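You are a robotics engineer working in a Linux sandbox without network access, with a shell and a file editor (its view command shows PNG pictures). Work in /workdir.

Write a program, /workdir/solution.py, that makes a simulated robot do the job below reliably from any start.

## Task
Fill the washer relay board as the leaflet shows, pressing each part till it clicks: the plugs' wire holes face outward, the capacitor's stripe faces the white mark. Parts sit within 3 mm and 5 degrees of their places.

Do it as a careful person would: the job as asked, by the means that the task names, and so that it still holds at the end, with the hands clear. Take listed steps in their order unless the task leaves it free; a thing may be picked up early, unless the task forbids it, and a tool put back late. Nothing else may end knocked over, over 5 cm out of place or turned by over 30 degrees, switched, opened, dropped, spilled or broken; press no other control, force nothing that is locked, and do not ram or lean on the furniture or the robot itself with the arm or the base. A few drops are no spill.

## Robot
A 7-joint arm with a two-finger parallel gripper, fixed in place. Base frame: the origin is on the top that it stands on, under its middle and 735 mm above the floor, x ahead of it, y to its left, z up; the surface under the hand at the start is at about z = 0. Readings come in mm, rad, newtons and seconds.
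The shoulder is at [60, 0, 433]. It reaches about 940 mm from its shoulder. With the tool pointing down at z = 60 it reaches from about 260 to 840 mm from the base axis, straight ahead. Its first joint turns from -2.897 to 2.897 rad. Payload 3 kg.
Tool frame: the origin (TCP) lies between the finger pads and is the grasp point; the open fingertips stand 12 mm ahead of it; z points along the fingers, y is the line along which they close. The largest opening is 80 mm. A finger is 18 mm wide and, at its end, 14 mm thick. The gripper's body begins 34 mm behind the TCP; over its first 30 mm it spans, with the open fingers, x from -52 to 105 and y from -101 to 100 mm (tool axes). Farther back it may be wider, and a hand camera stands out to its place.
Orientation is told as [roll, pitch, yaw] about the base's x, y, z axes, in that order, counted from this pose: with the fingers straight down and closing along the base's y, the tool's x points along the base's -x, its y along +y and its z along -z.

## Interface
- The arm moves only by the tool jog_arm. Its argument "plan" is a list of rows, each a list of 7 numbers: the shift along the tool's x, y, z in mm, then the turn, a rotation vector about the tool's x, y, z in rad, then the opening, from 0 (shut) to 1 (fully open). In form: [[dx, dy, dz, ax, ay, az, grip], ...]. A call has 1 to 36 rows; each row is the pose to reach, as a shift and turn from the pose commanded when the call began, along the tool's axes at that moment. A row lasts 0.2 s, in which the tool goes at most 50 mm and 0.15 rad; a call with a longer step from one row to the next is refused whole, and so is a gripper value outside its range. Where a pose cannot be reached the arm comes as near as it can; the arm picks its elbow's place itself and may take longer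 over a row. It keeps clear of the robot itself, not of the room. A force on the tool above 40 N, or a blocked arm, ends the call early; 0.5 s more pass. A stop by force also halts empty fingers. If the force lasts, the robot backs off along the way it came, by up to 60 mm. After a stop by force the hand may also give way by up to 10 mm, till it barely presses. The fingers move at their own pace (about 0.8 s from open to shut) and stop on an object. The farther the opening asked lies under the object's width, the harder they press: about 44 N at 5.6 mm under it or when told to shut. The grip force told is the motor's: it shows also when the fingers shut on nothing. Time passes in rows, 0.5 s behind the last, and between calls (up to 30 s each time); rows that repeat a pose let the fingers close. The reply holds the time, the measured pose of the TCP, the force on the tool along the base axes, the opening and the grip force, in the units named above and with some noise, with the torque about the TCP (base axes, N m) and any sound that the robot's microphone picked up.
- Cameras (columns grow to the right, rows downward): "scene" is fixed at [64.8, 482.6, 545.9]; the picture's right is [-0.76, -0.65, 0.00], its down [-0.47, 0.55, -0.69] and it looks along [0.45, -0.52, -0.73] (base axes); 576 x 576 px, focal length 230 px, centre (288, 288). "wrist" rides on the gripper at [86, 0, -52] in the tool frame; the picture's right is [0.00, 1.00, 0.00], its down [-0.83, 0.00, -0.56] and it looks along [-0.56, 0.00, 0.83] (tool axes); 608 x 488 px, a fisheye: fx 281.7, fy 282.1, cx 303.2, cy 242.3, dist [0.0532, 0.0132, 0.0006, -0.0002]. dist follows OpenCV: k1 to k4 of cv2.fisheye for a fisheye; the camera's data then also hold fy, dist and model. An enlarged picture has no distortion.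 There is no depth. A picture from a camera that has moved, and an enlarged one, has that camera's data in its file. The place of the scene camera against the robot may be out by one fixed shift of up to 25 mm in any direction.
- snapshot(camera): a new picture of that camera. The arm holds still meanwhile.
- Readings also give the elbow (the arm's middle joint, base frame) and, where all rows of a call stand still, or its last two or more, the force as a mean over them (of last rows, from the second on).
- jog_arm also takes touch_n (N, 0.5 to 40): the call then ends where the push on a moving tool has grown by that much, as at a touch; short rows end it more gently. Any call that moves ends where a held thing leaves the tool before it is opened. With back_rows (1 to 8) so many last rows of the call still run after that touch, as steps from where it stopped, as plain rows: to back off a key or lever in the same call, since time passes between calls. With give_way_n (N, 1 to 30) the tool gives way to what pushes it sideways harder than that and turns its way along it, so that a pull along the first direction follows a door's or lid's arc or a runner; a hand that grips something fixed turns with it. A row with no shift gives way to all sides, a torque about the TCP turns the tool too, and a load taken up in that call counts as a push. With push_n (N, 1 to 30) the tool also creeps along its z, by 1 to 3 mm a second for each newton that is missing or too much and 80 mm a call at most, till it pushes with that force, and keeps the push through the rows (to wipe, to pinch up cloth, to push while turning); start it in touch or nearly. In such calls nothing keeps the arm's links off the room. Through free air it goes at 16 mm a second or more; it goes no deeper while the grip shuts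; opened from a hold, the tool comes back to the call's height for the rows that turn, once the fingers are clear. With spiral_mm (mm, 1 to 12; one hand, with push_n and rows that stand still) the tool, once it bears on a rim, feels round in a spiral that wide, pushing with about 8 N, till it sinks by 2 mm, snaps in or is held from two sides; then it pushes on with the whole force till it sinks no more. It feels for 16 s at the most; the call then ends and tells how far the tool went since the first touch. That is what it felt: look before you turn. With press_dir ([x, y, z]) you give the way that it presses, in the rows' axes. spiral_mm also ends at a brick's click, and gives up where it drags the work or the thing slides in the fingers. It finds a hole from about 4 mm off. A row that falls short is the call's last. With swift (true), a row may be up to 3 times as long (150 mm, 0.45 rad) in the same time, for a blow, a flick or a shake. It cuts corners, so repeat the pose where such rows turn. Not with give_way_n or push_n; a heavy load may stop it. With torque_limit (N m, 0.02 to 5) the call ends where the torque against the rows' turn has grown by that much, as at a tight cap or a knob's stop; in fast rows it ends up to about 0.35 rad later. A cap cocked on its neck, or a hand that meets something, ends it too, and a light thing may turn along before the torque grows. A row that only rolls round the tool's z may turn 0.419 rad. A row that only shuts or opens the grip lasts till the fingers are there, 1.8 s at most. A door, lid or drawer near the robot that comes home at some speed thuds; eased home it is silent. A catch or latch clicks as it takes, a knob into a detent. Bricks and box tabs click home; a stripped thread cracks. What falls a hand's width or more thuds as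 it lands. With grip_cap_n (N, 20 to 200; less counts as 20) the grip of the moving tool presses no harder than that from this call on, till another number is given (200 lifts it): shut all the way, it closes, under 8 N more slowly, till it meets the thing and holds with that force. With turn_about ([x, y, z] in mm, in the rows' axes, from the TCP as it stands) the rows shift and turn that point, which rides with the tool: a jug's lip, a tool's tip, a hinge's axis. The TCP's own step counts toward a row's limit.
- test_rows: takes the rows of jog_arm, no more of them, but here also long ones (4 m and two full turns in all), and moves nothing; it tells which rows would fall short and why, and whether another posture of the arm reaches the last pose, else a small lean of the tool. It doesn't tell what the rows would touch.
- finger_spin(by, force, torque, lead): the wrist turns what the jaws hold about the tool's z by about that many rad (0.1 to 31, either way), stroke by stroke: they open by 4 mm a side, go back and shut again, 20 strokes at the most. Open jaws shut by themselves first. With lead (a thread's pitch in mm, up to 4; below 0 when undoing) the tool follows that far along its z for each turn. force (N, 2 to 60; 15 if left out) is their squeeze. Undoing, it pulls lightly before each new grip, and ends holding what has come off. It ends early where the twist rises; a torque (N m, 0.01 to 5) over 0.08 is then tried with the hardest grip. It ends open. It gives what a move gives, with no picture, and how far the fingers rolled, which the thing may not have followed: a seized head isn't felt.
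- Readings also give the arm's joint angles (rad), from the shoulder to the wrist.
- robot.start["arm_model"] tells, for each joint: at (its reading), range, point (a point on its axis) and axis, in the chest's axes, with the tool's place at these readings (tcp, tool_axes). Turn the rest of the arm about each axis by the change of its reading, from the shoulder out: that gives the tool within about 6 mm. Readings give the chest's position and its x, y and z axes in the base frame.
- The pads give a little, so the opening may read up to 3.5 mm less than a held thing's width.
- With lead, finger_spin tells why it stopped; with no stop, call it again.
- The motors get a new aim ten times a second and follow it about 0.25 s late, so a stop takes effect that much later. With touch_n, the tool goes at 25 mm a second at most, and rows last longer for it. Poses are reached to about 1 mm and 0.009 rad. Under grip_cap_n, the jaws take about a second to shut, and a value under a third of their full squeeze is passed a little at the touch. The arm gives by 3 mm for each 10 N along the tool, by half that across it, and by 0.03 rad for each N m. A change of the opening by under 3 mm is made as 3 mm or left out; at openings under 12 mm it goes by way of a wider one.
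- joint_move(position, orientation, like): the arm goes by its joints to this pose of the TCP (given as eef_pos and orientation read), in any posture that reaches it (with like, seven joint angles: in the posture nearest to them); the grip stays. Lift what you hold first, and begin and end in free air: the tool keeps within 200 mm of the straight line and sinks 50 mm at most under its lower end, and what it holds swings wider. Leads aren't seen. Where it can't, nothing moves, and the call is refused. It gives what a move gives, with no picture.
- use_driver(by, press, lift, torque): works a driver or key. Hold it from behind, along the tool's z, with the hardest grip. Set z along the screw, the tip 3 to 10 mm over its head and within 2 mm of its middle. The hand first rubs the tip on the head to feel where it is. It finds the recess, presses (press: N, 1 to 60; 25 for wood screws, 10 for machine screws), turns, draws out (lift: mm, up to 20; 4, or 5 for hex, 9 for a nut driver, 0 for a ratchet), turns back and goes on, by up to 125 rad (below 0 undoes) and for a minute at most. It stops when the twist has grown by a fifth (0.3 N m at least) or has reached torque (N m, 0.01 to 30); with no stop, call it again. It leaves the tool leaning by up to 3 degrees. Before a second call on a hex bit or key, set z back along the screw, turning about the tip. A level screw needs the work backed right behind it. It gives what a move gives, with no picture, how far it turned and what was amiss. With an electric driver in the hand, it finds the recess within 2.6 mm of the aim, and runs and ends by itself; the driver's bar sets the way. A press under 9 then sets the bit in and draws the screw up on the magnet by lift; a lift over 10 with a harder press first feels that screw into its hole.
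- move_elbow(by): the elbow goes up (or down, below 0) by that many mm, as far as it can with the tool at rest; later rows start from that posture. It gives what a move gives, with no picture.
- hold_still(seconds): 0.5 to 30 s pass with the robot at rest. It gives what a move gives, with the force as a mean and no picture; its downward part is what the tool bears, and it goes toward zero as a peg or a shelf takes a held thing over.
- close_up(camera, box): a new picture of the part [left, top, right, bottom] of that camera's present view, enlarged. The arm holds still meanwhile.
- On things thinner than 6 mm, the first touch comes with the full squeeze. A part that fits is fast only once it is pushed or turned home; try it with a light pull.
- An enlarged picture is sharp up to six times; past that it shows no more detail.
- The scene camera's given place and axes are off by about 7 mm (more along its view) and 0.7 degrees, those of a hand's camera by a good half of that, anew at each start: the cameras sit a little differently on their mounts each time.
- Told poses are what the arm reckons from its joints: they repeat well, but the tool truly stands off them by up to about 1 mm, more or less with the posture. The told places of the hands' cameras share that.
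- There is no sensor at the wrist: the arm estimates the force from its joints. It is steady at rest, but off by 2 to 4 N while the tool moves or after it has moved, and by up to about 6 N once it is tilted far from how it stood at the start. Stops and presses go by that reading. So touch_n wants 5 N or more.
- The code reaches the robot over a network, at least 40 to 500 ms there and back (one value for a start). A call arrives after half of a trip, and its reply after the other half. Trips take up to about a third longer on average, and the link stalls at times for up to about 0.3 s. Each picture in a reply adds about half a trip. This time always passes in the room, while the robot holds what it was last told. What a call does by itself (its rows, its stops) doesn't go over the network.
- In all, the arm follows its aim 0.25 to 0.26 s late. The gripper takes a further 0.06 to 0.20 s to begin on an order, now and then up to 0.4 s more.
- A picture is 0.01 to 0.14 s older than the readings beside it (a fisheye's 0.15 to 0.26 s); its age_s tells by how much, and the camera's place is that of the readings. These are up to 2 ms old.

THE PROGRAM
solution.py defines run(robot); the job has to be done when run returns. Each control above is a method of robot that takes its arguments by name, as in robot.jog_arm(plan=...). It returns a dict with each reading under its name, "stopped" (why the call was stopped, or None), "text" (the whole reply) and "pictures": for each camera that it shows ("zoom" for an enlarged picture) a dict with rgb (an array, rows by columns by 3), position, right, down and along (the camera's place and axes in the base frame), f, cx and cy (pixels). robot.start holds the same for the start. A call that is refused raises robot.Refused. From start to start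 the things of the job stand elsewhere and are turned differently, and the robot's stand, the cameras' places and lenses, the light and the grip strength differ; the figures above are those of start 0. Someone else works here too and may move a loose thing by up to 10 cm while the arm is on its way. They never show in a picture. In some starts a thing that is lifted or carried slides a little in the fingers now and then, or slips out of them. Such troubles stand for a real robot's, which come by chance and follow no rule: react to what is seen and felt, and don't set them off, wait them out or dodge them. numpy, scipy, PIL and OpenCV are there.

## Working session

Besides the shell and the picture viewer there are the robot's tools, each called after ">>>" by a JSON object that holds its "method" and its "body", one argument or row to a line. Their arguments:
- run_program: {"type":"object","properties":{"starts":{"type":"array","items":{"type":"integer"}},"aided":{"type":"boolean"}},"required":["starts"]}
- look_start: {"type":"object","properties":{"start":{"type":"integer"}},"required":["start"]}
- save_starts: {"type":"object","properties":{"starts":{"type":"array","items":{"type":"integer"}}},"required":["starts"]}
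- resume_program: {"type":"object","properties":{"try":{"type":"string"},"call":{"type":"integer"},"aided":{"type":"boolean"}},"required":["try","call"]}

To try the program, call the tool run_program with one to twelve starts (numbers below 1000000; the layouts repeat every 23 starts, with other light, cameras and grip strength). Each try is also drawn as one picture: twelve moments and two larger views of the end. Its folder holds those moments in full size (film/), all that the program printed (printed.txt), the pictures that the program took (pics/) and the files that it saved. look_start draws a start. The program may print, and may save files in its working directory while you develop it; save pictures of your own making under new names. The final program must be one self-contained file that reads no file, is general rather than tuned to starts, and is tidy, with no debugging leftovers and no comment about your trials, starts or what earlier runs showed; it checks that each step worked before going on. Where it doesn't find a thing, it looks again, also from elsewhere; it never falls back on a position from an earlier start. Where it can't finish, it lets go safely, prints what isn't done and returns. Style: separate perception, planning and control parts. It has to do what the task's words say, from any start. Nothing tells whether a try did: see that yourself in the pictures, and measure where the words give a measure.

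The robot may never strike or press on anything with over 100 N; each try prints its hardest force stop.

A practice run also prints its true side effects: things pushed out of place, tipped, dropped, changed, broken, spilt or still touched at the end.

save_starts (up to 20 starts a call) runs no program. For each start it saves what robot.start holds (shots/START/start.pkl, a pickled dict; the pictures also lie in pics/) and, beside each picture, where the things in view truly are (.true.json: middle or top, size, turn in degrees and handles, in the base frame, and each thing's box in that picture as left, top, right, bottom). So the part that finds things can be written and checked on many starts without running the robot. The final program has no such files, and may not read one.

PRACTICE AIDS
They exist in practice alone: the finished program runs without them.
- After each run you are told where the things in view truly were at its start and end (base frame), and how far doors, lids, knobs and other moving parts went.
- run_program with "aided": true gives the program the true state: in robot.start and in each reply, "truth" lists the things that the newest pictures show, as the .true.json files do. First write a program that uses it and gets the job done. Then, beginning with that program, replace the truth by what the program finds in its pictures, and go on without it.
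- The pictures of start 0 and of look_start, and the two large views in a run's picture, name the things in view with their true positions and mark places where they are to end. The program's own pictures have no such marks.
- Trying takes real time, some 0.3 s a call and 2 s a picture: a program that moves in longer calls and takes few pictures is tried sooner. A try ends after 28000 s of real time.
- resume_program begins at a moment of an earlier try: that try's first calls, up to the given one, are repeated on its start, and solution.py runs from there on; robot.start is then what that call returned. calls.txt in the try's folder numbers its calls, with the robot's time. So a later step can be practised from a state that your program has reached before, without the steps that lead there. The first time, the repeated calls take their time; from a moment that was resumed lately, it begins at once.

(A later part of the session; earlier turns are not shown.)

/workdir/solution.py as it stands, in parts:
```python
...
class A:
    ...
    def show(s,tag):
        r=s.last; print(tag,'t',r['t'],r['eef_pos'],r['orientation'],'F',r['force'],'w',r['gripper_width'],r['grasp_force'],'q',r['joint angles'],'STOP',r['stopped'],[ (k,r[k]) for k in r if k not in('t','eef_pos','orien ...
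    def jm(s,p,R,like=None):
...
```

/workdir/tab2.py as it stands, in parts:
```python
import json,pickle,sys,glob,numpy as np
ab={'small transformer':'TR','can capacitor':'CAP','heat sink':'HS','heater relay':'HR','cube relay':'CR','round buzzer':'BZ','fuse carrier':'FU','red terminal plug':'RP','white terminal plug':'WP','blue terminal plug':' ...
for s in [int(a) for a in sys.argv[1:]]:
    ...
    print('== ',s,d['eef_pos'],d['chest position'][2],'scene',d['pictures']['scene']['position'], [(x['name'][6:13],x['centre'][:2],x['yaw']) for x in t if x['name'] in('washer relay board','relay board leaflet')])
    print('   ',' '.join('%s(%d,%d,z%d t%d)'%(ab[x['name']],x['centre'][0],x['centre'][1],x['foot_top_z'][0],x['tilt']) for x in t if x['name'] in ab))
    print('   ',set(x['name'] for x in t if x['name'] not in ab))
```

```bash
cd /workdir
mkdir -p src; cat > src/a_geometry.py <<'E'
"""Fills the washer relay board: finds the parts, stands them up and presses them into their sockets.

Lengths are in mm, angles in rad, forces in N. A pose is a 4 x 4 matrix in the base frame.
"""
import heapq
import itertools
from dataclasses import dataclass, field

import cv2
import numpy as np
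from scipy import ndimage
from scipy.spatial.transform import Rotation

# ======================================================================================
# Geometry
# ======================================================================================

X, Y, Z = np.eye(3)
DEG = np.pi / 180
TOOL_DOWN = np.diag([-1.0, 1.0, -1.0])


def pose(rotation=None, position=(0, 0, 0)):
    matrix = np.eye(4)
    if rotation is not None:
        matrix[:3, :3] = rotation
    matrix[:3, 3] = position
    return matrix


def turn(vector):
    """The rotation matrix of a rotation vector."""
    return cv2.Rodrigues(np.asarray(vector, float))[0]


def turn_vector(rotation):
    return Rotation.from_matrix(rotation).as_rotvec()


def flat_pose(x, y, yaw, z=0.0):
    return pose(turn(Z * yaw), (x, y, z))


def yaw_of(matrix):
    return np.arctan2(matrix[1, 0], matrix[0, 0])


def inverse(matrix):
    return pose(matrix[:3, :3].T, -matrix[:3, :3].T @ matrix[:3, 3])


def apply(matrix, points):
    return np.asarray(points, float) @ matrix[:3, :3].T + matrix[:3, 3]


def shifted(matrix, shift):
    return pose(matrix[:3, :3], matrix[:3, 3] + shift)


def between(start, end, share):
    """The pose that lies this share of the way from start to end."""
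    rotation = start[:3, :3] @ turn(turn_vector(start[:3, :3].T @ end[:3, :3]) * share)
    return pose(rotation, start[:3, 3] + (end[:3, 3] - start[:3, 3]) * share)


def gap(first, second):
    """Distance and angle between two poses."""
    cosine = (np.trace(first[:3, :3].T @ second[:3, :3]) - 1) / 2
    return np.linalg.norm(first[:3, 3] - second[:3, 3]), np.arccos(np.clip(cosine, -1, 1))


def unit(vector):
    vector = np.asarray(vector, float)
    return vector / np.maximum(np.linalg.norm(vector, axis=-1, keepdims=True), 1e-9)


def wrap(angle, period=2 * np.pi):
    return (angle + period / 2) % period - period / 2


def grid(*axes):
    return np.stack(np.meshgrid(*axes, indexing="ij"), -1).reshape(-1, len(axes))


def spaced(low, high, step):
    return np.linspace(low, high, max(2, int(np.ceil((high - low) / step)) + 1))


@dataclass
class Box:
    frame: np.ndarray
    half: np.ndarray

    @staticmethod
    def spanning(low, high):
        low, high = np.array(low, float), np.array(high, float)
        return Box(pose(None, (low + high) / 2), np.abs(high - low) / 2)

    def placed(self, matrix):
        return Box(matrix @ self.frame, self.half)

    def grown(self, margin):
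        return Box(self.frame, self.half + margin)

    def corners(self):
        return apply(self.frame, grid(*[(-1, 1)] * 3) * self.half)

    def skin(self, step):
        """Points that cover the surface."""
        points = grid(*[spaced(-h, h, step) for h in self.half])
        return apply(self.frame, points[(np.abs(points) > self.half - 1e-6).any(1)])

    def distance(self, points):
        """Signed distance of points, below zero inside."""
        beyond = np.abs((points - self.frame[:3, 3]) @ self.frame[:3, :3]) - self.half
        return np.linalg.norm(np.maximum(beyond, 0), axis=-1) + np.minimum(beyond.max(-1), 0)

    def hides(self, points, eye):
        """Whether the box stands between the eye and each point."""
        start = (eye - self.frame[:3, 3]) @ self.frame[:3, :3]
        rays = (points - eye) @ self.frame[:3, :3] + 1e-9
        near, far = (-self.half - start) / rays, (self.half - start) / rays
        enter, leave = np.minimum(near, far).max(-1), np.maximum(near, far).min(-1)
        return (enter < leave) & (enter < 1) & (leave > 0)

E
cat > src/b_robot.py <<'E'

# ======================================================================================
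# The robot's own shape and kinematics
# ======================================================================================

SHOULDER = np.array([60.0, 0.0, 433.0])
LINKS = [(0, 0, 0), (0, 0, -90), (0, 316, 90), (82.5, 0, 90), (-82.5, 384, -90), (0, 0, 90), (88, 0, 90)]
JOINT_SIGN = np.array([1, 1, 1, -1, 1, -1, 1])
JOINT_ZERO = np.array([0, 0, 0, 0, 0, np.pi, np.pi / 4])
JOINT_LOW = np.array([-2.862, -1.728, -2.862, 0.105, -2.862, -0.576, -3.648])
JOINT_HIGH = np.array([2.862, 1.728, 2.862, 3.037, 2.862, 3.124, 2.077])
FLANGE_TO_TOOL = flat_pose(0, 0, 3 * np.pi / 4, 207)

FULL_OPENING = 80.0
FINGERTIP = 12.0
FINGER_THICKNESS = 15.0
STAND = Box.spanning((-190, -127, 70), (151, 211, 100))
PEDESTAL = Box.spanning((-125, -125, 0), (125, 125, 72))
COLUMN = Box.spanning((-95, -85, 100), (132, 85, 240))
POLE = Box.spanning((-185, 135, 100), (-115, 205, 1500))

HAND_BODY = [
    Box.spanning((-20, -102, -50), (20, 102, -34)),
    Box.spanning((-26, -104, -75), (26, 104, -50)),
    Box.spanning((-32, -104, -104), (32, 104, -75)),
    Box.spanning((-52, -16, -80), (-28, 16, -44)),
    Box(pose(turn(Y * -0.597), (92, 0, -65)), np.array([11.5, 14, 11.5])),
    Box(pose(turn(Y * -0.42), (56, 0, -83)), np.array([32, 6, 5])),
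    Box.spanning((-44, -44, -160), (44, 44, -104)),
    Box.spanning((-32, -94, -150), (32, 104, -104)),
]

# Balls that cover the arm: the link that carries each, its place on that link, its radius.
ARM_BALLS = [
    (2, (0, 0, -130), 66), (2, (0, 0, -60), 66), (2, (40, 20, -10), 66), (3, (0, 0, 45), 62), (3, (0, 0, -45), 62),
    (4, (0, 0, -290), 66), (4, (0, 10, -220), 64), (4, (0, 55, -140), 48), (4, (0, 75, -70), 45),
    (4, (0, 60, 0), 62), (5, (0, 0, 0), 56), (5, (88, 25, 0), 54), (5, (88, -25, 0), 50),
]


def finger_boxes(opening):
    """The two fingers, each as pad, slanted shank and root, in the tool frame."""
    boxes = []
    for side in (-1, 1):
        inner = side * opening / 2
        boxes += [
            Box.spanning((-9, inner, -5.5), (9, inner + side * FINGER_THICKNESS, FINGERTIP)),
            Box(pose(turn(X * side * 0.6), (0, inner + side * 16.5, -14)), np.array([10, 4, 11])),
            Box.spanning((-10.5, inner + side * 10, -34), (10.5, inner + side * 26, -21)),
        ]
    return boxes


def link_step(index, angle):
    """The pose of a link on the one before it, for an array of angles of its joint."""
    reach, rise, twist = LINKS[index]
    ca, sa, c, s = np.cos(twist * DEG), np.sin(twist * DEG), np.cos(angle), np.sin(angle)
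    one, zero = np.ones_like(c), np.zeros_like(c)
    rows = [[c, -s, zero, reach * one], [s * ca, c * ca, -sa * one, -rise * sa * one],
            [s * sa, c * sa, ca * one, rise * ca * one], [zero, zero, zero, one]]
    return np.moveaxis(np.array(rows), (0, 1), (-2, -1))


def link_poses(joints):
    """The poses of the seven links and of the tool, for one set of joint readings or many."""
    angles = np.asarray(joints) * JOINT_SIGN + JOINT_ZERO
    frames, frame = [], pose(None, SHOULDER)
    for index in range(7):
        frame = frame @ link_step(index, angles[..., index])
        frames.append(frame)
    return frames + [frame @ FLANGE_TO_TOOL]


def arm_balls(joints):
    frames = link_poses(joints)
    centres = [frames[link][..., :3, :3] @ np.array(place, float) + frames[link][..., :3, 3]
               for link, place, _ in ARM_BALLS]
    return np.stack(centres, -2), np.array([radius for _, _, radius in ARM_BALLS], float)


def postures(tool):
    """Sets of joint readings that reach a tool pose, sampled over the last joint."""
    last = np.arange(JOINT_LOW[6] + 0.02, JOINT_HIGH[6], 0.05) + JOINT_ZERO[6]
    wrist = tool @ inverse(FLANGE_TO_TOOL) @ np.linalg.inv(link_step(6, last))
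    span = wrist[:, :3, 3] - SHOULDER
    upper, fore, offset = LINKS[2][1], LINKS[4][1], LINKS[3][0]
    a, b = upper * fore - offset ** 2, -offset * (upper + fore)
    cosine = ((span ** 2).sum(1) - upper ** 2 - fore ** 2 - 2 * offset ** 2) / (2 * np.hypot(a, b))
    elbow = np.arctan2(b, a) - np.arccos(np.clip(cosine, -1, 1))
    across = offset * (np.cos(elbow) - 1) + upper * np.sin(elbow)
    along = fore - offset * np.sin(elbow) + upper * np.cos(elbow)
    seen = np.einsum("nji,nj->ni", wrist[:, :3, :3], span)
    sine = seen[:, 2] / np.where(np.abs(across) < 1e-6, 1e-6, across)
    possible = (np.abs(cosine) < 1) & (np.abs(sine) < 1)
    found = []
    for roll in (np.arcsin(np.clip(sine, -1, 1)), np.pi - np.arcsin(np.clip(sine, -1, 1))):
        bend = np.arctan2(along, across * np.cos(roll)) - np.arctan2(seen[:, 1], seen[:, 0])
        forearm = link_step(3, elbow) @ link_step(4, roll) @ link_step(5, bend)
        ball = wrist[:, :3, :3] @ forearm[:, :3, :3].transpose(0, 2, 1)
        for sign in (1, -1):
            angles = np.stack([np.arctan2(sign * ball[:, 1, 2], sign * ball[:, 0, 2]),
                               sign * np.arccos(np.clip(ball[:, 2, 2], -1, 1)),
                               np.arctan2(sign * ball[:, 2, 1], -sign * ball[:, 2, 0]), elbow, roll, bend, last], 1)
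            middle = (JOINT_LOW + JOINT_HIGH) / 2
            found.append((middle + wrap((angles - JOINT_ZERO) * JOINT_SIGN - middle))[possible])
    found = np.concatenate(found)
    return found[((found > JOINT_LOW) & (found < JOINT_HIGH)).all(1)]

E
cat > /tmp/t.py <<'E'
exec(open('src/a_geometry.py').read()+open('src/b_robot.py').read())
import time
T=pose(turn(Z*0.3)@TOOL_DOWN,(400,200,100)); t=time.time(); Q=postures(T); print(len(Q),time.time()-t)
print(max(gap(link_poses(q)[-1],T)[0] for q in Q),max(gap(link_poses(q)[-1],T)[1] for q in Q))
def best(T):
    Q=postures(T)
    if not len(Q): return None
    m=np.minimum(Q-JOINT_LOW,JOINT_HIGH-Q).min(1); ok=np.abs(Q[:,4])<2.0
    if not ok.any(): return 'flip'
    i=np.argmax(np.where(ok,np.minimum(m,.3)-0.02*np.abs(Q[:,4]),-9)); return Q[i].round(2),m[i].round(2)
for x in (190,210,230,250,270,300):
    for yaw in (0,np.pi): print(x,yaw,best(pose(turn(Z*yaw)@TOOL_DOWN,(x,-15,42))))
print(link_poses([0.414, -0.206, -0.705, 2.608, -0.206, 0.702, -0.12])[3][:3,3])
E
python3 /tmp/t.py
```

```text
92 0.0010292530059814453
5.968558980384842e-13 2.1073424255447017e-08
190 0 flip
190 3.141592653589793 flip
210 0 flip
210 3.141592653589793 flip
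230 0 flip
230 3.141592653589793 flip
250 0 flip
250 3.141592653589793 flip
270 0 flip
270 3.141592653589793 flip
300 0 (array([-0.07,  0.68,  0.01,  2.96,  0.02, -0.5 , -0.08]), np.float64(0.08))
300 3.141592653589793 (array([-0.08,  0.68,  0.02,  2.96,  0.03, -0.5 , -3.23]), np.float64(0.08))
[ 78.63922425 -50.20616893 755.17102589]
```

```bash
cd /workdir; cat > /tmp/t.py <<'E'
exec(open('src/a_geometry.py').read()+open('src/b_robot.py').read())
np.set_printoptions(suppress=True,linewidth=200)
def best(T):
    Q=postures(T)
    if not len(Q): return None
    m=np.minimum(Q-JOINT_LOW,JOINT_HIGH-Q).min(1)
    i=np.argmax(m); F=link_poses(Q[i]); return len(Q),Q[i].round(2),m[i].round(2),'elbow',F[3][:3,3].round(),'wrist',F[5][:3,3].round()
for x in (190,210,230,250,270,300,330):
    for yaw in (0,np.pi): print(x,round(yaw),*best(pose(turn(Z*yaw)@TOOL_DOWN,(x,-15,42))))
Q=postures(pose(turn(Z*np.pi)@TOOL_DOWN,(250,-15,42))); print(Q[::4].round(2))
E
python3 /tmp/t.py
```

```text
190 0 108 [ 0.67  0.68 -0.29  2.87  2.69  0.42 -2.28] 0.17 elbow [278. 143. 630.] wrist [247.  52. 249.]
190 3 115 [-0.89  0.68  0.28  2.87 -2.69  0.42 -1.08] 0.17 elbow [ 242. -187.  630.] wrist [232. -93. 249.]
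210 0 124 [ 0.62  0.66 -0.28  2.82  2.64  0.37 -2.28] 0.21 elbow [282. 130. 634.] wrist [267.  52. 249.]
210 3 124 [ 0.63  0.66 -0.28  2.82  2.64  0.37  0.87] 0.21 elbow [282. 132. 633.] wrist [267.  52. 249.]
230 0 139 [ 0.56  0.65 -0.26  2.78  2.61  0.31 -2.28] 0.26 elbow [287. 117. 636.] wrist [287.  52. 249.]
230 3 131 [ 0.57  0.65 -0.26  2.78  2.6   0.31  0.87] 0.26 elbow [287. 118. 636.] wrist [287.  52. 249.]
250 0 150 [ 0.53  0.65 -0.25  2.73  2.54  0.27 -2.23] 0.3 elbow [289. 112. 637.] wrist [304.  55. 249.]
250 3 140 [-0.7   0.65  0.25  2.74 -2.54  0.27 -1.08] 0.3 elbow [ 268. -147.  637.] wrist [292. -93. 249.]
270 0 133 [ 0.46  0.64 -0.21  2.68  2.51  0.21 -2.23] 0.35 elbow [295.  97. 638.] wrist [324.  55. 249.]
270 3 128 [ 0.47  0.64 -0.21  2.69  2.5   0.21  0.92] 0.35 elbow [294.  98. 638.] wrist [323.  55. 249.]
300 0 149 [ 0.38  0.64 -0.15  2.61  2.42  0.14 -2.18] 0.42 elbow [301.  81. 638.] wrist [350.  57. 249.]
300 3 143 [-0.49  0.64  0.15  2.61 -2.43  0.14 -1.08] 0.43 elbow [ 290. -109.  638.] wrist [342. -93. 249.]
330 0 163 [ 0.27  0.65 -0.07  2.54  2.34  0.06 -2.13] 0.5 elbow [308.  62. 636.] wrist [377.  60. 249.]
330 3 146 [-0.38  0.65  0.07  2.54 -2.34  0.06 -1.13] 0.5 elbow [300. -90. 636.] wrist [368. -95. 249.]
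[[ 2.61  1.72 -0.39  3.02  2.76  1.61 -3.63]
 [-2.61  1.65  0.5   3.01 -2.64  1.54 -2.68]
 [-2.38  1.52  0.63  2.98 -2.5   1.39 -2.48]
 [-2.14  1.34  0.72  2.95 -2.38  1.2  -2.28]
 [-1.89  1.14  0.74  2.91 -2.31  0.98 -2.08]
 [-1.63  0.96  0.7   2.88 -2.28  0.77 -1.88]
 [-1.37  0.82  0.6   2.84 -2.3   0.59 -1.68]
 [-1.11  0.73  0.48  2.8  -2.36  0.45 -1.48]
 [-0.89  0.67  0.36  2.77 -2.44  0.34 -1.28]
 [-0.7   0.65  0.25  2.74 -2.54  0.27 -1.08]
 [-0.54  0.63  0.17  2.71 -2.65  0.22 -0.88]
 [-0.4   0.63  0.11  2.69 -2.77  0.18 -0.68]
 [ 0.16  0.63 -0.08  2.68  2.86  0.17  0.37]
 [ 0.28  0.63 -0.13  2.69  2.74  0.19  0.57]
 [ 0.42  0.64 -0.19  2.72  2.62  0.23  0.77]
 [ 0.59  0.65 -0.28  2.74  2.51  0.29  0.97]
 [ 0.79  0.68 -0.39  2.77  2.42  0.37  1.17]
 [ 1.02  0.75 -0.51  2.81  2.34  0.48  1.37]
 [ 1.28  0.85 -0.63  2.85  2.29  0.63  1.57]
 [ 1.54  1.   -0.72  2.89  2.29  0.82  1.77]
 [ 1.8   1.19 -0.74  2.92  2.32  1.04  1.97]
 [ 0.36 -1.72 -2.77  3.02 -2.77  1.62 -2.83]
 [ 0.58 -1.62 -2.61  3.   -2.6   1.5  -2.63]
 [ 0.82 -1.47 -2.48  2.97 -2.46  1.34 -2.43]
 [ 1.06 -1.29 -2.41  2.94 -2.36  1.14 -2.23]
 [ 1.31 -1.1  -2.4   2.9  -2.3   0.93 -2.03]
 [ 1.58 -0.92 -2.46  2.87 -2.28  0.72 -1.83]
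 [ 1.84 -0.79 -2.57  2.83 -2.31  0.55 -1.63]
 [ 2.09 -0.71 -2.7   2.79 -2.38  0.42 -1.43]
 [ 2.3  -0.66 -2.81  2.76 -2.46  0.32 -1.23]
 [-2.41 -0.67  2.78  2.77  2.44  0.34  1.12]
 [-2.18 -0.73  2.66  2.8   2.36  0.45  1.32]
 [-1.93 -0.82  2.54  2.84  2.3   0.59  1.52]
 [-1.66 -0.96  2.44  2.88  2.28  0.77  1.72]
 [-1.4  -1.15  2.4   2.91  2.31  0.98  1.92]]
```

```bash
cd /workdir; cat > src/p_motion.py <<'E'

# ======================================================================================
# Planning: clearances, postures and paths
# ======================================================================================

BODY_POINTS = np.concatenate([box.skin(9) for box in HAND_BODY[:6]] + [box.skin(22) for box in HAND_BODY[6:]])
COARSE_BODY_POINTS = np.concatenate([box.skin(24) for box in HAND_BODY])
OWN_BOXES = [STAND.grown(8), PEDESTAL, COLUMN.grown(8), POLE, Box.spanning((-8, -68, 240), (128, 68, 380)),
             Box.spanning((-40, -100, 370), (160, 100, 500))]
BODY_MARGIN = 3.0
FINGER_MARGIN = 0.8
ARM_MARGIN = 8.0


@functools.lru_cache(maxsize=None)
def finger_points(opening):
    return np.concatenate([box.skin(4) for box in finger_boxes(opening)])


class Space:
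    """The things that the robot has to keep clear of, as boxes on the bench top."""

    def __init__(self, boxes):
        self.boxes = list(boxes) + OWN_BOXES
        self.centres = np.array([box.frame[:3, 3] for box in self.boxes])
        self.axes = np.array([box.frame[:3, :3] for box in self.boxes])
        self.halves = np.array([box.half for box in self.boxes])

    def distances(self, point):
        beyond = np.abs(np.einsum("nji,nj->ni", self.axes, point - self.centres)) - self.halves
        return np.linalg.norm(np.maximum(beyond, 0), axis=1)

    def room(self, points, limit=40.0):
        """The least distance of the points from anything, told up to a limit."""
        low, high = points.min(0), points.max(0)
        least = min(limit, low[2])
        reach = self.distances((low + high) / 2) - np.linalg.norm(high - low) / 2
        for index in np.argsort(reach):
            if reach[index] >= least:
                break
            least = min(least, self.boxes[index].distance(points).min())
        return least

    def hand_room(self, tool, opening, load=None, coarse=False):
        """The room to spare round the hand and what it carries; below zero it is too near something."""
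        room = self.room(apply(tool, finger_points(round(opening)))) - FINGER_MARGIN
        if room > 0 and load is not None:
            room = min(room, self.room(apply(tool, load)))
        if room > 0:
            room = min(room, self.room(apply(tool, COARSE_BODY_POINTS if coarse else BODY_POINTS)) - BODY_MARGIN)
        return room

    def arm_room(self, joints):
        """The room to spare round the arm's links, for each of many postures."""
        centres, radii = arm_balls(joints)
        room = (centres[..., 2] - radii).min(-1)
        for box in self.boxes:
            if box.frame[2, 3] + np.abs(box.frame[2, :3]) @ box.half < centres[..., 2].min() - 120:
                continue
            first = 5 if any(box is own for own in OWN_BOXES[4:]) else 0
            room = np.minimum(room, (box.distance(centres) - radii)[..., first:].min(-1))
        return room - ARM_MARGIN

    def good_postures(self, tool):
        """The clear postures for a tool pose and a cost for each; the least awkward comes first."""
        joints = postures(tool)
        joints = joints[(joints[:, 1] > -0.9) & (np.abs(joints[:, 2]) < 1.7) & (joints[:, 5] < 2.25)]
        joints = joints[(np.minimum(joints - JOINT_LOW, JOINT_HIGH - joints) > 0.06).all(1)]
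        if len(joints) == 0:
            return joints, np.zeros(0)
        room = self.arm_room(joints)
        slack = np.minimum(joints - JOINT_LOW, JOINT_HIGH - joints)
        cost = (14 * (np.maximum(0.35 - slack, 0) ** 2).sum(1) + 0.5 * joints[:, 2] ** 2
                + np.maximum(35 - room, 0) / 35 + np.maximum(600 - link_poses(joints)[3][:, 2, 3], 0) / 120
                + 4 * np.maximum(0.7 - joints[:, 3], 0))
        order = [index for index in np.argsort(cost) if room[index] > 0]
        return joints[order], cost[order]

    def stretch_is_clear(self, start, end, opening, load, margin):
        """Whether the straight way between two postures is clear. The margin grows away from both ends."""
        tools = link_poses(np.linspace(start, end, 9))[-1]
        length = sum(distance + 130 * angle for distance, angle in map(gap, tools[:-1], tools[1:]))
        shares = np.linspace(0, 1, int(length / 14) + 3)[1:-1]
        joints = start + (end - start) * shares[:, None]
        if self.arm_room(joints).min() < -ARM_MARGIN / 2:
            return False
        tools = link_poses(joints)[-1]
        needed = np.minimum(margin, np.minimum(shares, 1 - shares) * length * 0.15)
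        order = np.argsort(np.abs(shares - 0.5))
        return all(self.hand_room(tools[i], opening, load, coarse=needed[i] > 9) > needed[i] - 1 for i in order)

    def path(self, start, end, opening, load=None, margin=12.0):
        """Postures that lead from start to end by clear straight stretches, or None."""
        clear = functools.partial(self.stretch_is_clear, opening=opening, load=load, margin=margin)
        if clear(start, end):
            return [end]
        ends = [link_poses(joints)[-1] for joints in (start, end)]
        layers = []
        for joints, tool in zip((start, end), ends):
            outward = unit([*(tool[:2, 3] - SHOULDER[:2]), 0])
            layer = [joints]
            for rise, out in ((45, 0), (20, 50), (100, 20), (100, -60), (60, 100), (190, 0), (190, 80), (280, -40)):
                near = self.nearest_posture(shifted(tool, Z * rise + outward * out), joints)
                if near is not None and np.abs(near - joints).max() < 1.2:
                    layer.append(near)
            layers.append(layer)
        middle = []
        mean = (start + end) / 2
        tool = link_poses(mean)[-1]
        outward = unit([*(tool[:2, 3] - SHOULDER[:2]), 0])
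        for radius, height in itertools.product((270, 340, 420), (110, 190, 300, 400)):
            place = SHOULDER * (1, 1, 0) + outward * radius + Z * height
            near = self.nearest_posture(pose(tool[:3, :3], place), mean)
            if near is not None:
                middle.append(near)
        nodes = layers[0] + layers[1] + middle
        nodes = [joints for index, joints in enumerate(nodes) if index in (0, len(layers[0]))
                 or self.hand_room(link_poses(joints)[-1], opening, load) > margin]
        return shortest_way(nodes, next(i for i, joints in enumerate(nodes) if joints is end), clear)

    def nearest_posture(self, tool, like):
        joints, cost = self.good_postures(tool)
        if len(joints) == 0:
            return None
        return joints[np.argmin(np.linalg.norm(joints - like, axis=1) + 0.15 * cost)]


def shortest_way(nodes, goal, clear):
    """The cheapest chain of clear stretches from the first node to the goal; low ways cost less."""
    places = link_poses(np.array(nodes))[-1][:, :3, 3]
    queue, reached = [(0.0, 0, [])], set()
    while queue:
        cost, index, way = heapq.heappop(queue)
        if index in reached or (way and not clear(nodes[way[-1]], nodes[index])):
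            continue
        reached.add(index)
        if index == goal:
            return [nodes[step] for step in way[1:] + [index]]
        for other in set(range(len(nodes))) - reached:
            step = np.linalg.norm(nodes[other] - nodes[index]) + 0.15 + places[other, 2] / 400
            heapq.heappush(queue, (cost + step, other, way + [index]))
    return None

E
sed -i 's/^import heapq/import functools\nimport heapq/' src/a_geometry.py
cat > /tmp/t.py <<'E'
exec(''.join(open('src/'+f).read() for f in ('a_geometry.py','b_robot.py','p_motion.py')))
np.set_printoptions(suppress=True,linewidth=200)
import time
S=Space([Box.spanning((150,-350,0),(310,320,9))])
print(len(BODY_POINTS),len(COARSE_BODY_POINTS),len(finger_points(30)))
t=time.time(); A=pose(turn(Z*2.3)@TOOL_DOWN,(260,-300,70)); B=pose(turn(Z*3.1)@TOOL_DOWN,(250,400,70))
qa,c=S.good_postures(A); print(qa[0],c[0],time.time()-t); qb,c=S.good_postures(B); print(qb[0],c[0])
t=time.time(); print(S.hand_room(A,30),time.time()-t)
t=time.time(); P=S.path(qa[0],qb[0],30); print(time.time()-t)
for q in P: print(q.round(2),link_poses(q)[-1][:3,3].round())
E
python3 /tmp/t.py
```

```text
1890 500 736
[-1.22880832  0.54395097  0.01634123  2.59428417 -1.18683973  0.00912075 -2.328     ] 0.0001335178567152572 0.0018229484558105469
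[ 1.12979245  0.57626136 -0.00103718  2.4838767   0.0069458   0.08145679 -1.978     ] 5.378726433161068e-07
37.0 0.0004150867462158203
0.012335777282714844
[ 1.13  0.58 -0.    2.48  0.01  0.08 -1.98] [250. 400.  70.]
```

```bash
cd /workdir; cat > /tmp/t.py <<'E'
exec(''.join(open('src/'+f).read() for f in ('a_geometry.py','b_robot.py')))
import pickle
np.set_printoptions(suppress=True,linewidth=200)
for s in list(range(25))+[46]:
    d=pickle.load(open(f'shots/{s}/start.pkl','rb')); w=d['pictures']['wrist']
    T=pose(Rotation.from_euler('xyz',d['orientation']).as_matrix()@TOOL_DOWN,d['eef_pos'])
    C=pose(np.c_[w['right'],w['down'],w['along']],w['position'])
    am=d['arm_model']; T2=link_poses(am['at'])[-1]
    M=inverse(T)@C; M2=inverse(T2)@C
    print(s,M[:3,3].round(1),M2[:3,3].round(1),M2[:3,2].round(4),M2[:3,0].round(4),w['f'],w['fy'],w['cx'],w['cy'],w['dist'][0],w['rgb'].reshape(-1,3).mean(0).round())
E
python3 /tmp/t.py; python3 - <<'E'
import cv2,numpy as np
ims=[cv2.resize(cv2.imread(f'/workdir/shots/{s}/pics/000_wrist.png'),(304,244),interpolation=cv2.INTER_AREA) for s in list(range(24))]
cv2.imwrite('/tmp/a.png',np.vstack([np.hstack(ims[i:i+6]) for i in range(0,24,6)]))
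E
```

```text
0 [ 86.6  -0.7 -51.5] [ 86.6  -0.4 -51.6] [-0.5618 -0.0007  0.8273] [-0.001   1.      0.0002] 281.7 282.1 303.2 242.3 0.0532 [120. 117. 110.]
1 [ 86.3   0.4 -51.9] [ 86.1   0.3 -51.8] [-0.5617 -0.0002  0.8273] [-0.0005  1.     -0.0001] 281.7 282.1 303.2 242.3 0.0532 [136. 125. 112.]
2 [ 86.7   0.4 -52. ] [ 86.8   0.4 -51.8] [-0.5626  0.0004  0.8268] [ 0.0002  1.     -0.0005] 281.7 282.1 303.2 242.3 0.0532 [150. 147. 140.]
3 [ 86.4   0.1 -51.8] [ 86.4   0.1 -52. ] [-0.5625 -0.0003  0.8269] [-0.001   1.     -0.0002] 281.7 282.1 303.2 242.3 0.0532 [170. 165. 157.]
4 [ 86.5  -0.5 -52. ] [ 86.6  -0.4 -52. ] [-0.5615  0.0003  0.8274] [0.0005 1.     0.    ] 281.7 282.1 303.2 242.3 0.0532 [143. 140. 136.]
5 [ 86.4  -0.6 -51.6] [ 86.3  -0.4 -51.6] [-0.5602  0.0008  0.8284] [-0.001   1.     -0.0015] 281.7 282.1 303.2 242.3 0.0532 [129. 123. 110.]
6 [ 86.1   0.2 -51.8] [ 86.1   0.3 -51.7] [-0.5606 -0.0014  0.8281] [-0.0011  1.      0.0009] 281.7 282.1 303.2 242.3 0.0532 [164. 137. 118.]
7 [ 86.6  -0.6 -51.7] [ 86.5  -0.5 -51.8] [-0.562  -0.0002  0.8271] [-0.0001  1.      0.    ] 281.7 282.1 303.2 242.3 0.0532 [171. 165. 157.]
8 [ 86.8   0.1 -51.7] [ 86.6   0.1 -51.7] [-0.5621  0.      0.8271] [0.001  1.     0.0007] 281.7 282.1 303.2 242.3 0.0532 [128. 127. 121.]
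9 [ 86.5  -0.1 -51.8] [ 86.7  -0.1 -51.7] [-0.5631 -0.001   0.8264] [0.0016 1.     0.0023] 281.7 282.1 303.2 242.3 0.0532 [151. 148. 138.]
10 [ 86.4  -0.4 -51.8] [ 86.2  -0.3 -51.8] [-0.5636  0.0003  0.8261] [0.0006 1.     0.0002] 281.7 282.1 303.2 242.3 0.0532 [112. 106.  98.]
11 [ 86.8   0.  -51.6] [ 86.7  -0.2 -51.8] [-0.5627 -0.0016  0.8267] [-0.0005  1.      0.0015] 281.7 282.1 303.2 242.3 0.0532 [145. 147. 145.]
12 [ 86.9  -0.2 -51.7] [ 86.8  -0.3 -51.8] [-0.5617 -0.0007  0.8273] [-0.0006  1.      0.0003] 281.7 282.1 303.2 242.3 0.0532 [173. 168. 151.]
13 [ 86.7   0.5 -51.8] [ 86.8   0.2 -51.8] [-0.5634  0.0002  0.8263] [0.0005 1.     0.0002] 281.7 282.1 303.2 242.3 0.0532 [137. 137. 134.]
14 [ 86.9   0.1 -51.9] [ 86.8   0.1 -51.9] [-0.5629  0.0001  0.8265] [-0.0003  1.     -0.0003] 281.7 282.1 303.2 242.3 0.0532 [132. 133. 134.]
15 [ 85.9  -0.1 -51.9] [ 86.    0.1 -51.8] [-0.5631 -0.0006  0.8265] [0.0002 1.     0.001 ] 281.7 282.1 303.2 242.3 0.0532 [127. 119. 110.]
16 [ 86.    0.1 -51.8] [ 86.1   0.2 -51.7] [-0.562  -0.0011  0.8271] [0.0001 1.     0.0013] 281.7 282.1 303.2 242.3 0.0532 [151. 143. 129.]
17 [ 86.4  -0.3 -51.7] [ 86.3  -0.5 -51.8] [-0.5631 -0.0003  0.8264] [0.     1.     0.0003] 281.7 282.1 303.2 242.3 0.0532 [166. 155. 144.]
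18 [ 86.4  -0.3 -51.7] [ 86.5  -0.2 -51.7] [-0.562   0.0004  0.8271] [-0.0003  1.     -0.0006] 281.7 282.1 303.2 242.3 0.0532 [163. 143. 125.]
19 [ 86.2  -0.5 -52.1] [ 86.2  -0.4 -51.9] [-0.5634  0.0017  0.8262] [ 0.0009  1.     -0.0013] 281.7 282.1 303.2 242.3 0.0532 [152. 143. 133.]
20 [ 86.2  -0.4 -52.3] [ 86.2  -0.4 -52.1] [-0.5607 -0.0003  0.828 ] [0.     1.     0.0005] 281.7 282.1 303.2 242.3 0.0532 [173. 163. 152.]
21 [ 86.9   0.1 -51.6] [ 86.8   0.1 -51.8] [-0.563   0.0001  0.8264] [-0.0002  1.     -0.0002] 281.7 282.1 303.2 242.3 0.0532 [146. 137. 122.]
22 [ 86.1   0.2 -51.5] [ 86.    0.3 -51.7] [-0.5628  0.0002  0.8266] [0.0006 1.     0.0003] 281.7 282.1 303.2 242.3 0.0532 [151. 144. 134.]
23 [ 85.7  -0.5 -51.7] [ 86.   -0.5 -51.7] [-0.5633  0.0002  0.8263] [ 0.0003  1.     -0.0002] 281.7 282.1 303.2 242.3 0.0532 [119. 117. 114.]
24 [ 86.6   0.2 -52. ] [ 86.4   0.2 -51.8] [-0.5622  0.0001  0.8271] [-0.0005  1.     -0.0003] 281.7 282.1 303.2 242.3 0.0532 [179. 178. 165.]
46 [ 86.1  -0.1 -51.8] [ 86.   -0.1 -51.8] [-0.5634  0.0015  0.8263] [ 0.0016  1.     -0.0007] 281.7 282.1 303.2 242.3 0.0532 [146. 142. 132.]
```

View /tmp/a.png

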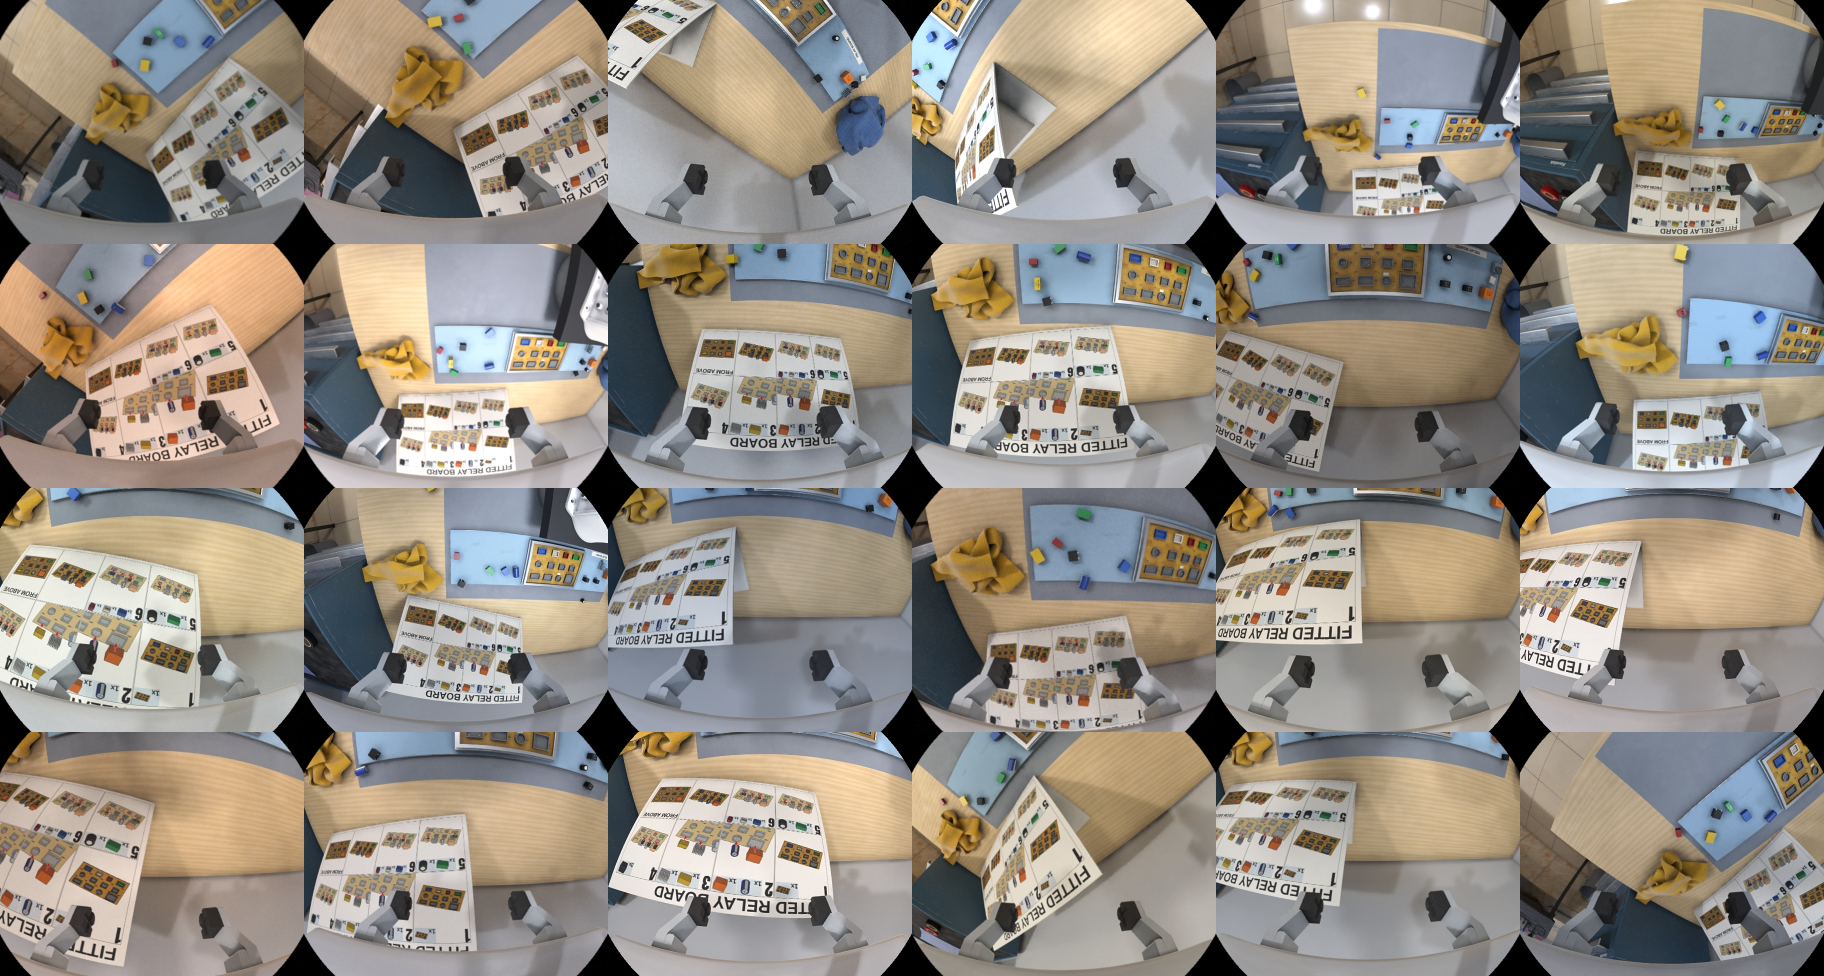

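```bash
cd /workdir; cat > dev/collect.py <<'E'

CAMERA_MOUNT = pose(np.array([[0, -0.8268, -0.5625], [1, 0, 0], [0, -0.5625, 0.8268]]) , (86.4, 0, -51.8))
CAMERA_MOUNT[:3,:3]=Rotation.from_matrix(CAMERA_MOUNT[:3,:3]).as_matrix()
import pickle
def viewing_pose(target, azimuth, elevation, distance, off_axis=0.0):
    along = np.array([np.cos(azimuth) * np.cos(elevation), np.sin(azimuth) * np.cos(elevation), -np.sin(elevation)])
    right = np.array([-np.sin(azimuth), np.cos(azimuth), 0])
    axes = np.column_stack([right, np.cross(along, right), along]) @ turn(X * off_axis)
    return pose(axes, target - along * distance) @ inverse(CAMERA_MOUNT)
class Dev:
    def __init__(s,robot):
        s.r=robot; s.take(robot.start); s.open=80.; s.lens=robot.start['pictures']['wrist']; s.S=Space([]); s.log=[]; s.things=[]; s.load=None
    def take(s,r):
        s.last=r; s.tool=pose(Rotation.from_euler('xyz',r['orientation']).as_matrix()@TOOL_DOWN,r['eef_pos']); s.q=np.array(r['joint angles']); return r
    def show(s,tag):
        r=s.last; print(tag,r['t'],r['eef_pos'],r['orientation'],'F',r['force'],'w',r['gripper_width'],r['grasp_force'],(r['stopped'] or '')[:70],[ (k,r[k]) for k in r if not k.startswith('stop') and k not in('t','eef_pos','orientation','force','mean force','torque','gripper_width','grasp_force','joint angles','text','elbow','chest position','chest axes','pictures','truth',"joints allow a turn about the tool's z of")])
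    def follow(s,way):
        for q in way:
            n=int(np.ceil(np.abs(q-s.q).max()/1.1)); q0=s.q
            for k in range(1,max(n,1)+1):
                qq=q0+(q-q0)*k/max(n,1); T=link_poses(qq)[-1]
                try: s.take(s.r.joint_move(position=T[:3,3].tolist(),orientation=Rotation.from_matrix(T[:3,:3]@TOOL_DOWN).as_euler('xyz').tolist(),like=qq.tolist()))
                except s.r.Refused as e: print('REFUSED',e,qq.round(2),T[:3,3].round(),'hand',s.S.hand_room(T,s.open),'arm',s.S.arm_room(qq)); return False
                if np.abs(s.q-qq).max()>0.08 or s.last['stopped']: print('OFF',qq.round(2),s.q,s.last['stopped'])
        return True
    def travel(s,tools,margin=8):
        opts=[]
        for T in tools:
            if s.S.hand_room(T,s.open,s.load)<margin: continue
            Q,c=s.S.good_postures(T)
            if len(Q):
                c=c+0.4*np.linalg.norm(Q-s.q,axis=1); i=np.argmin(c); opts.append((c[i],Q[i],T))
        for c,q,T in sorted(opts,key=lambda o:o[0])[:4]:
            way=s.S.path(s.q,q,s.open,s.load)
            if way is not None and s.follow(way): return T
        print('NO WAY',len(opts),tools[0][:3,3].round()); return None
    def line(s,T,step=25,astep=0.12,hold=0,w=None,**kw):
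        if w is not None: s.open=w
        D=inverse(s.tool)@T; d=D[:3,3]; rv=turn_vector(D[:3,:3])
        n=min(36-hold,max(1,int(np.ceil(max(np.linalg.norm(d)/step,np.linalg.norm(rv)/astep)))))
        s.take(s.r.jog_arm(plan=[[*map(float,d*k/n),*map(float,rv*k/n),s.open/80] for k in list(range(1,n+1))+[n]*hold],**kw)); s.show('line'); return s.last
    def grip(s,w,**kw):
        s.open=w; s.take(s.r.jog_arm(plan=[[0,0,0,0,0,0,w/80]],**kw)); s.show('grip')
    def zoom(s,P,rad,tag):
        d=apply(inverse(s.tool@CAMERA_MOUNT),P); r=np.hypot(d[0],d[1]); th=np.arctan2(r,d[2]); k=s.lens['dist']
        u=np.array([s.lens['cx'],s.lens['cy']])+d[:2]/max(r,1e-6)*s.lens['f']*th*(1+k[0]*th**2+k[1]*th**4)
        h=max(50,s.lens['f']*np.arctan(rad/np.linalg.norm(d)))
        u=np.clip(u,h,np.array([608,488])-h)
        r=s.r.close_up(camera='wrist',box=[int(u[0]-h),int(u[1]-h),int(u[0]+h),int(u[1]+h)]); s.keep(r['pictures']['zoom'],tag,P); s.note(r); return r
    def keep(s,p,tag,P=None):
        p=dict(p); p['rgb']=cv2.imencode('.png',p['rgb'])[1].tobytes(); s.log.append(dict(tag=tag,pic=p,tool=s.tool,P=P,open=s.last['gripper_width']))
    def note(s,r):
        t=r.get('truth',[]); t=t['things'] if isinstance(t,dict) else t
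        for x in t:
            s.things=[y for y in s.things if not(y['name']==x['name'] and (x['name']!='cube relay' or np.linalg.norm(np.subtract(y['centre'],x['centre']))<8))]+[x]
        return t
    def snap(s,cam,tag):
        r=s.r.snapshot(camera=cam); s.keep(r['pictures'][cam],tag); return s.note(r)
    def get(s,name): return [x for x in s.things if name in x['name']]
    def space(s,skip=None):
        B=[]
        for x in s.things:
            n=x['name']
            if x is skip: continue
            if 'leaflet' in n:
                F=flat_pose(*x['centre'][:2],x['yaw']*DEG)
                B+=[Box.spanning((-215,-100+z*0.5,0),(215,100,z+45)).placed(F) for z in range(0,260,45)]
            elif 'fixture' in n:
                F=flat_pose(*x['centre'][:2],x['yaw']*DEG); s.F=F
                B+=[Box.spanning((-335,-80,0),(335,80,9)).placed(F),Box.spanning((-109,-69,0),(109,69,27)).placed(F),Box.spanning((-900,390,0),(900,500,1500)).placed(F),Box.spanning((-900,-500,0),(-620,500,1500)).placed(F),Box.spanning((600,-300,0),(1200,500,260)).placed(F),
                    Box.spanning((380,-80,0),(600,120,80)).placed(F),Box.spanning((-600,-60,0),(-390,160,90)).placed(F)]
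            elif 'size' in x and max(x['size'])<40:
                h=max(x['size'])*0.6; B.append(Box.spanning((x['centre'][0]-h,x['centre'][1]-h,0),(x['centre'][0]+h,x['centre'][1]+h,x['foot_top_z'][1])))
        s.S=Space(B)
    def begin(s):
        s.note(s.r.start); s.keep(s.r.start['pictures']['scene'],'scene0'); s.keep(s.lens,'wrist0')
        p=s.tool[:3,3]; out=unit([p[0]-60,p[1],0]); r=np.hypot(p[0]-60,p[1])
        s.line(shifted(s.tool,Z*(390-p[2])),step=45)
        s.space()
        s.S=Space([Box.spanning((-900,-900,0),(900,900,280))])
        s.travel([viewing_pose(np.array([270,0,0.]),0,90*DEG,520)])
        s.snap('wrist','over'); s.space()
E
cat > dev/run_collect.py <<'E'
def run(robot):
    d=Dev(robot); d.begin()
    d.snap('scene','scene1')
    d.space(); F=d.F
    b=d.get('washer')[0]; d.zoom(np.array(b['centre'],float),150,'over_board')
    for l in d.get('leaflet'): d.zoom(np.array(l['centre'],float),330,'over_leaflet')
    az=np.arange(12)*30*DEG
    for u in (-290,290):
        P=apply(F,[u,-20,0])
        d.travel([viewing_pose(P,a,e*DEG,380,6*DEG) for a in az for e in (90,)]) is not None or d.travel([viewing_pose(P,a,e*DEG,400,6*DEG) for a in az for e in (75,)])
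        d.snap('wrist','station'); d.zoom(P,240,'wide'); d.space()
        for x in list(d.things):
            if 'size' in x and max(x['size'])<40 and (inverse(F)@[*x['centre'],1])[0]*u>0: d.zoom(np.array(x['centre'],float),30,'far:'+x['name'])
    P=apply(F,[0,0,27])
    for a0,e,dist in ((180,65,260),(100,55,240),(260,55,240),(0,85,250)):
        if d.travel([viewing_pose(P,yaw_of(F)+np.pi/2+(a0+da)*DEG,(e+de)*DEG,dist+dd,4*DEG) for da in (0,-15,15) for de in (0,8) for dd in (0,40)]) is not None: d.zoom(P,125,'board')
    for x in list(d.things):
        if 'size' in x and max(x['size'])<40:
            P=np.array(x['centre'],float); done=[]
            for k in range(2):
                A=[a for a in az+0.1*len(d.log) if all(abs(wrap(a-b))>1.3 for b in done)]
                T=d.travel([viewing_pose(P,a,45*DEG,175,-8*DEG) for a in A])
                if T is None: continue
                done.append(yaw_of(T)+np.pi); d.zoom(P,30,'near:'+x['name'])
    pickle.dump(dict(log=d.log,things=d.things),open('data.pkl','wb'))
E
cat src/a_geometry.py src/b_robot.py src/p_motion.py dev/collect.py dev/run_collect.py > solution.py
```

```text
(no output)
```

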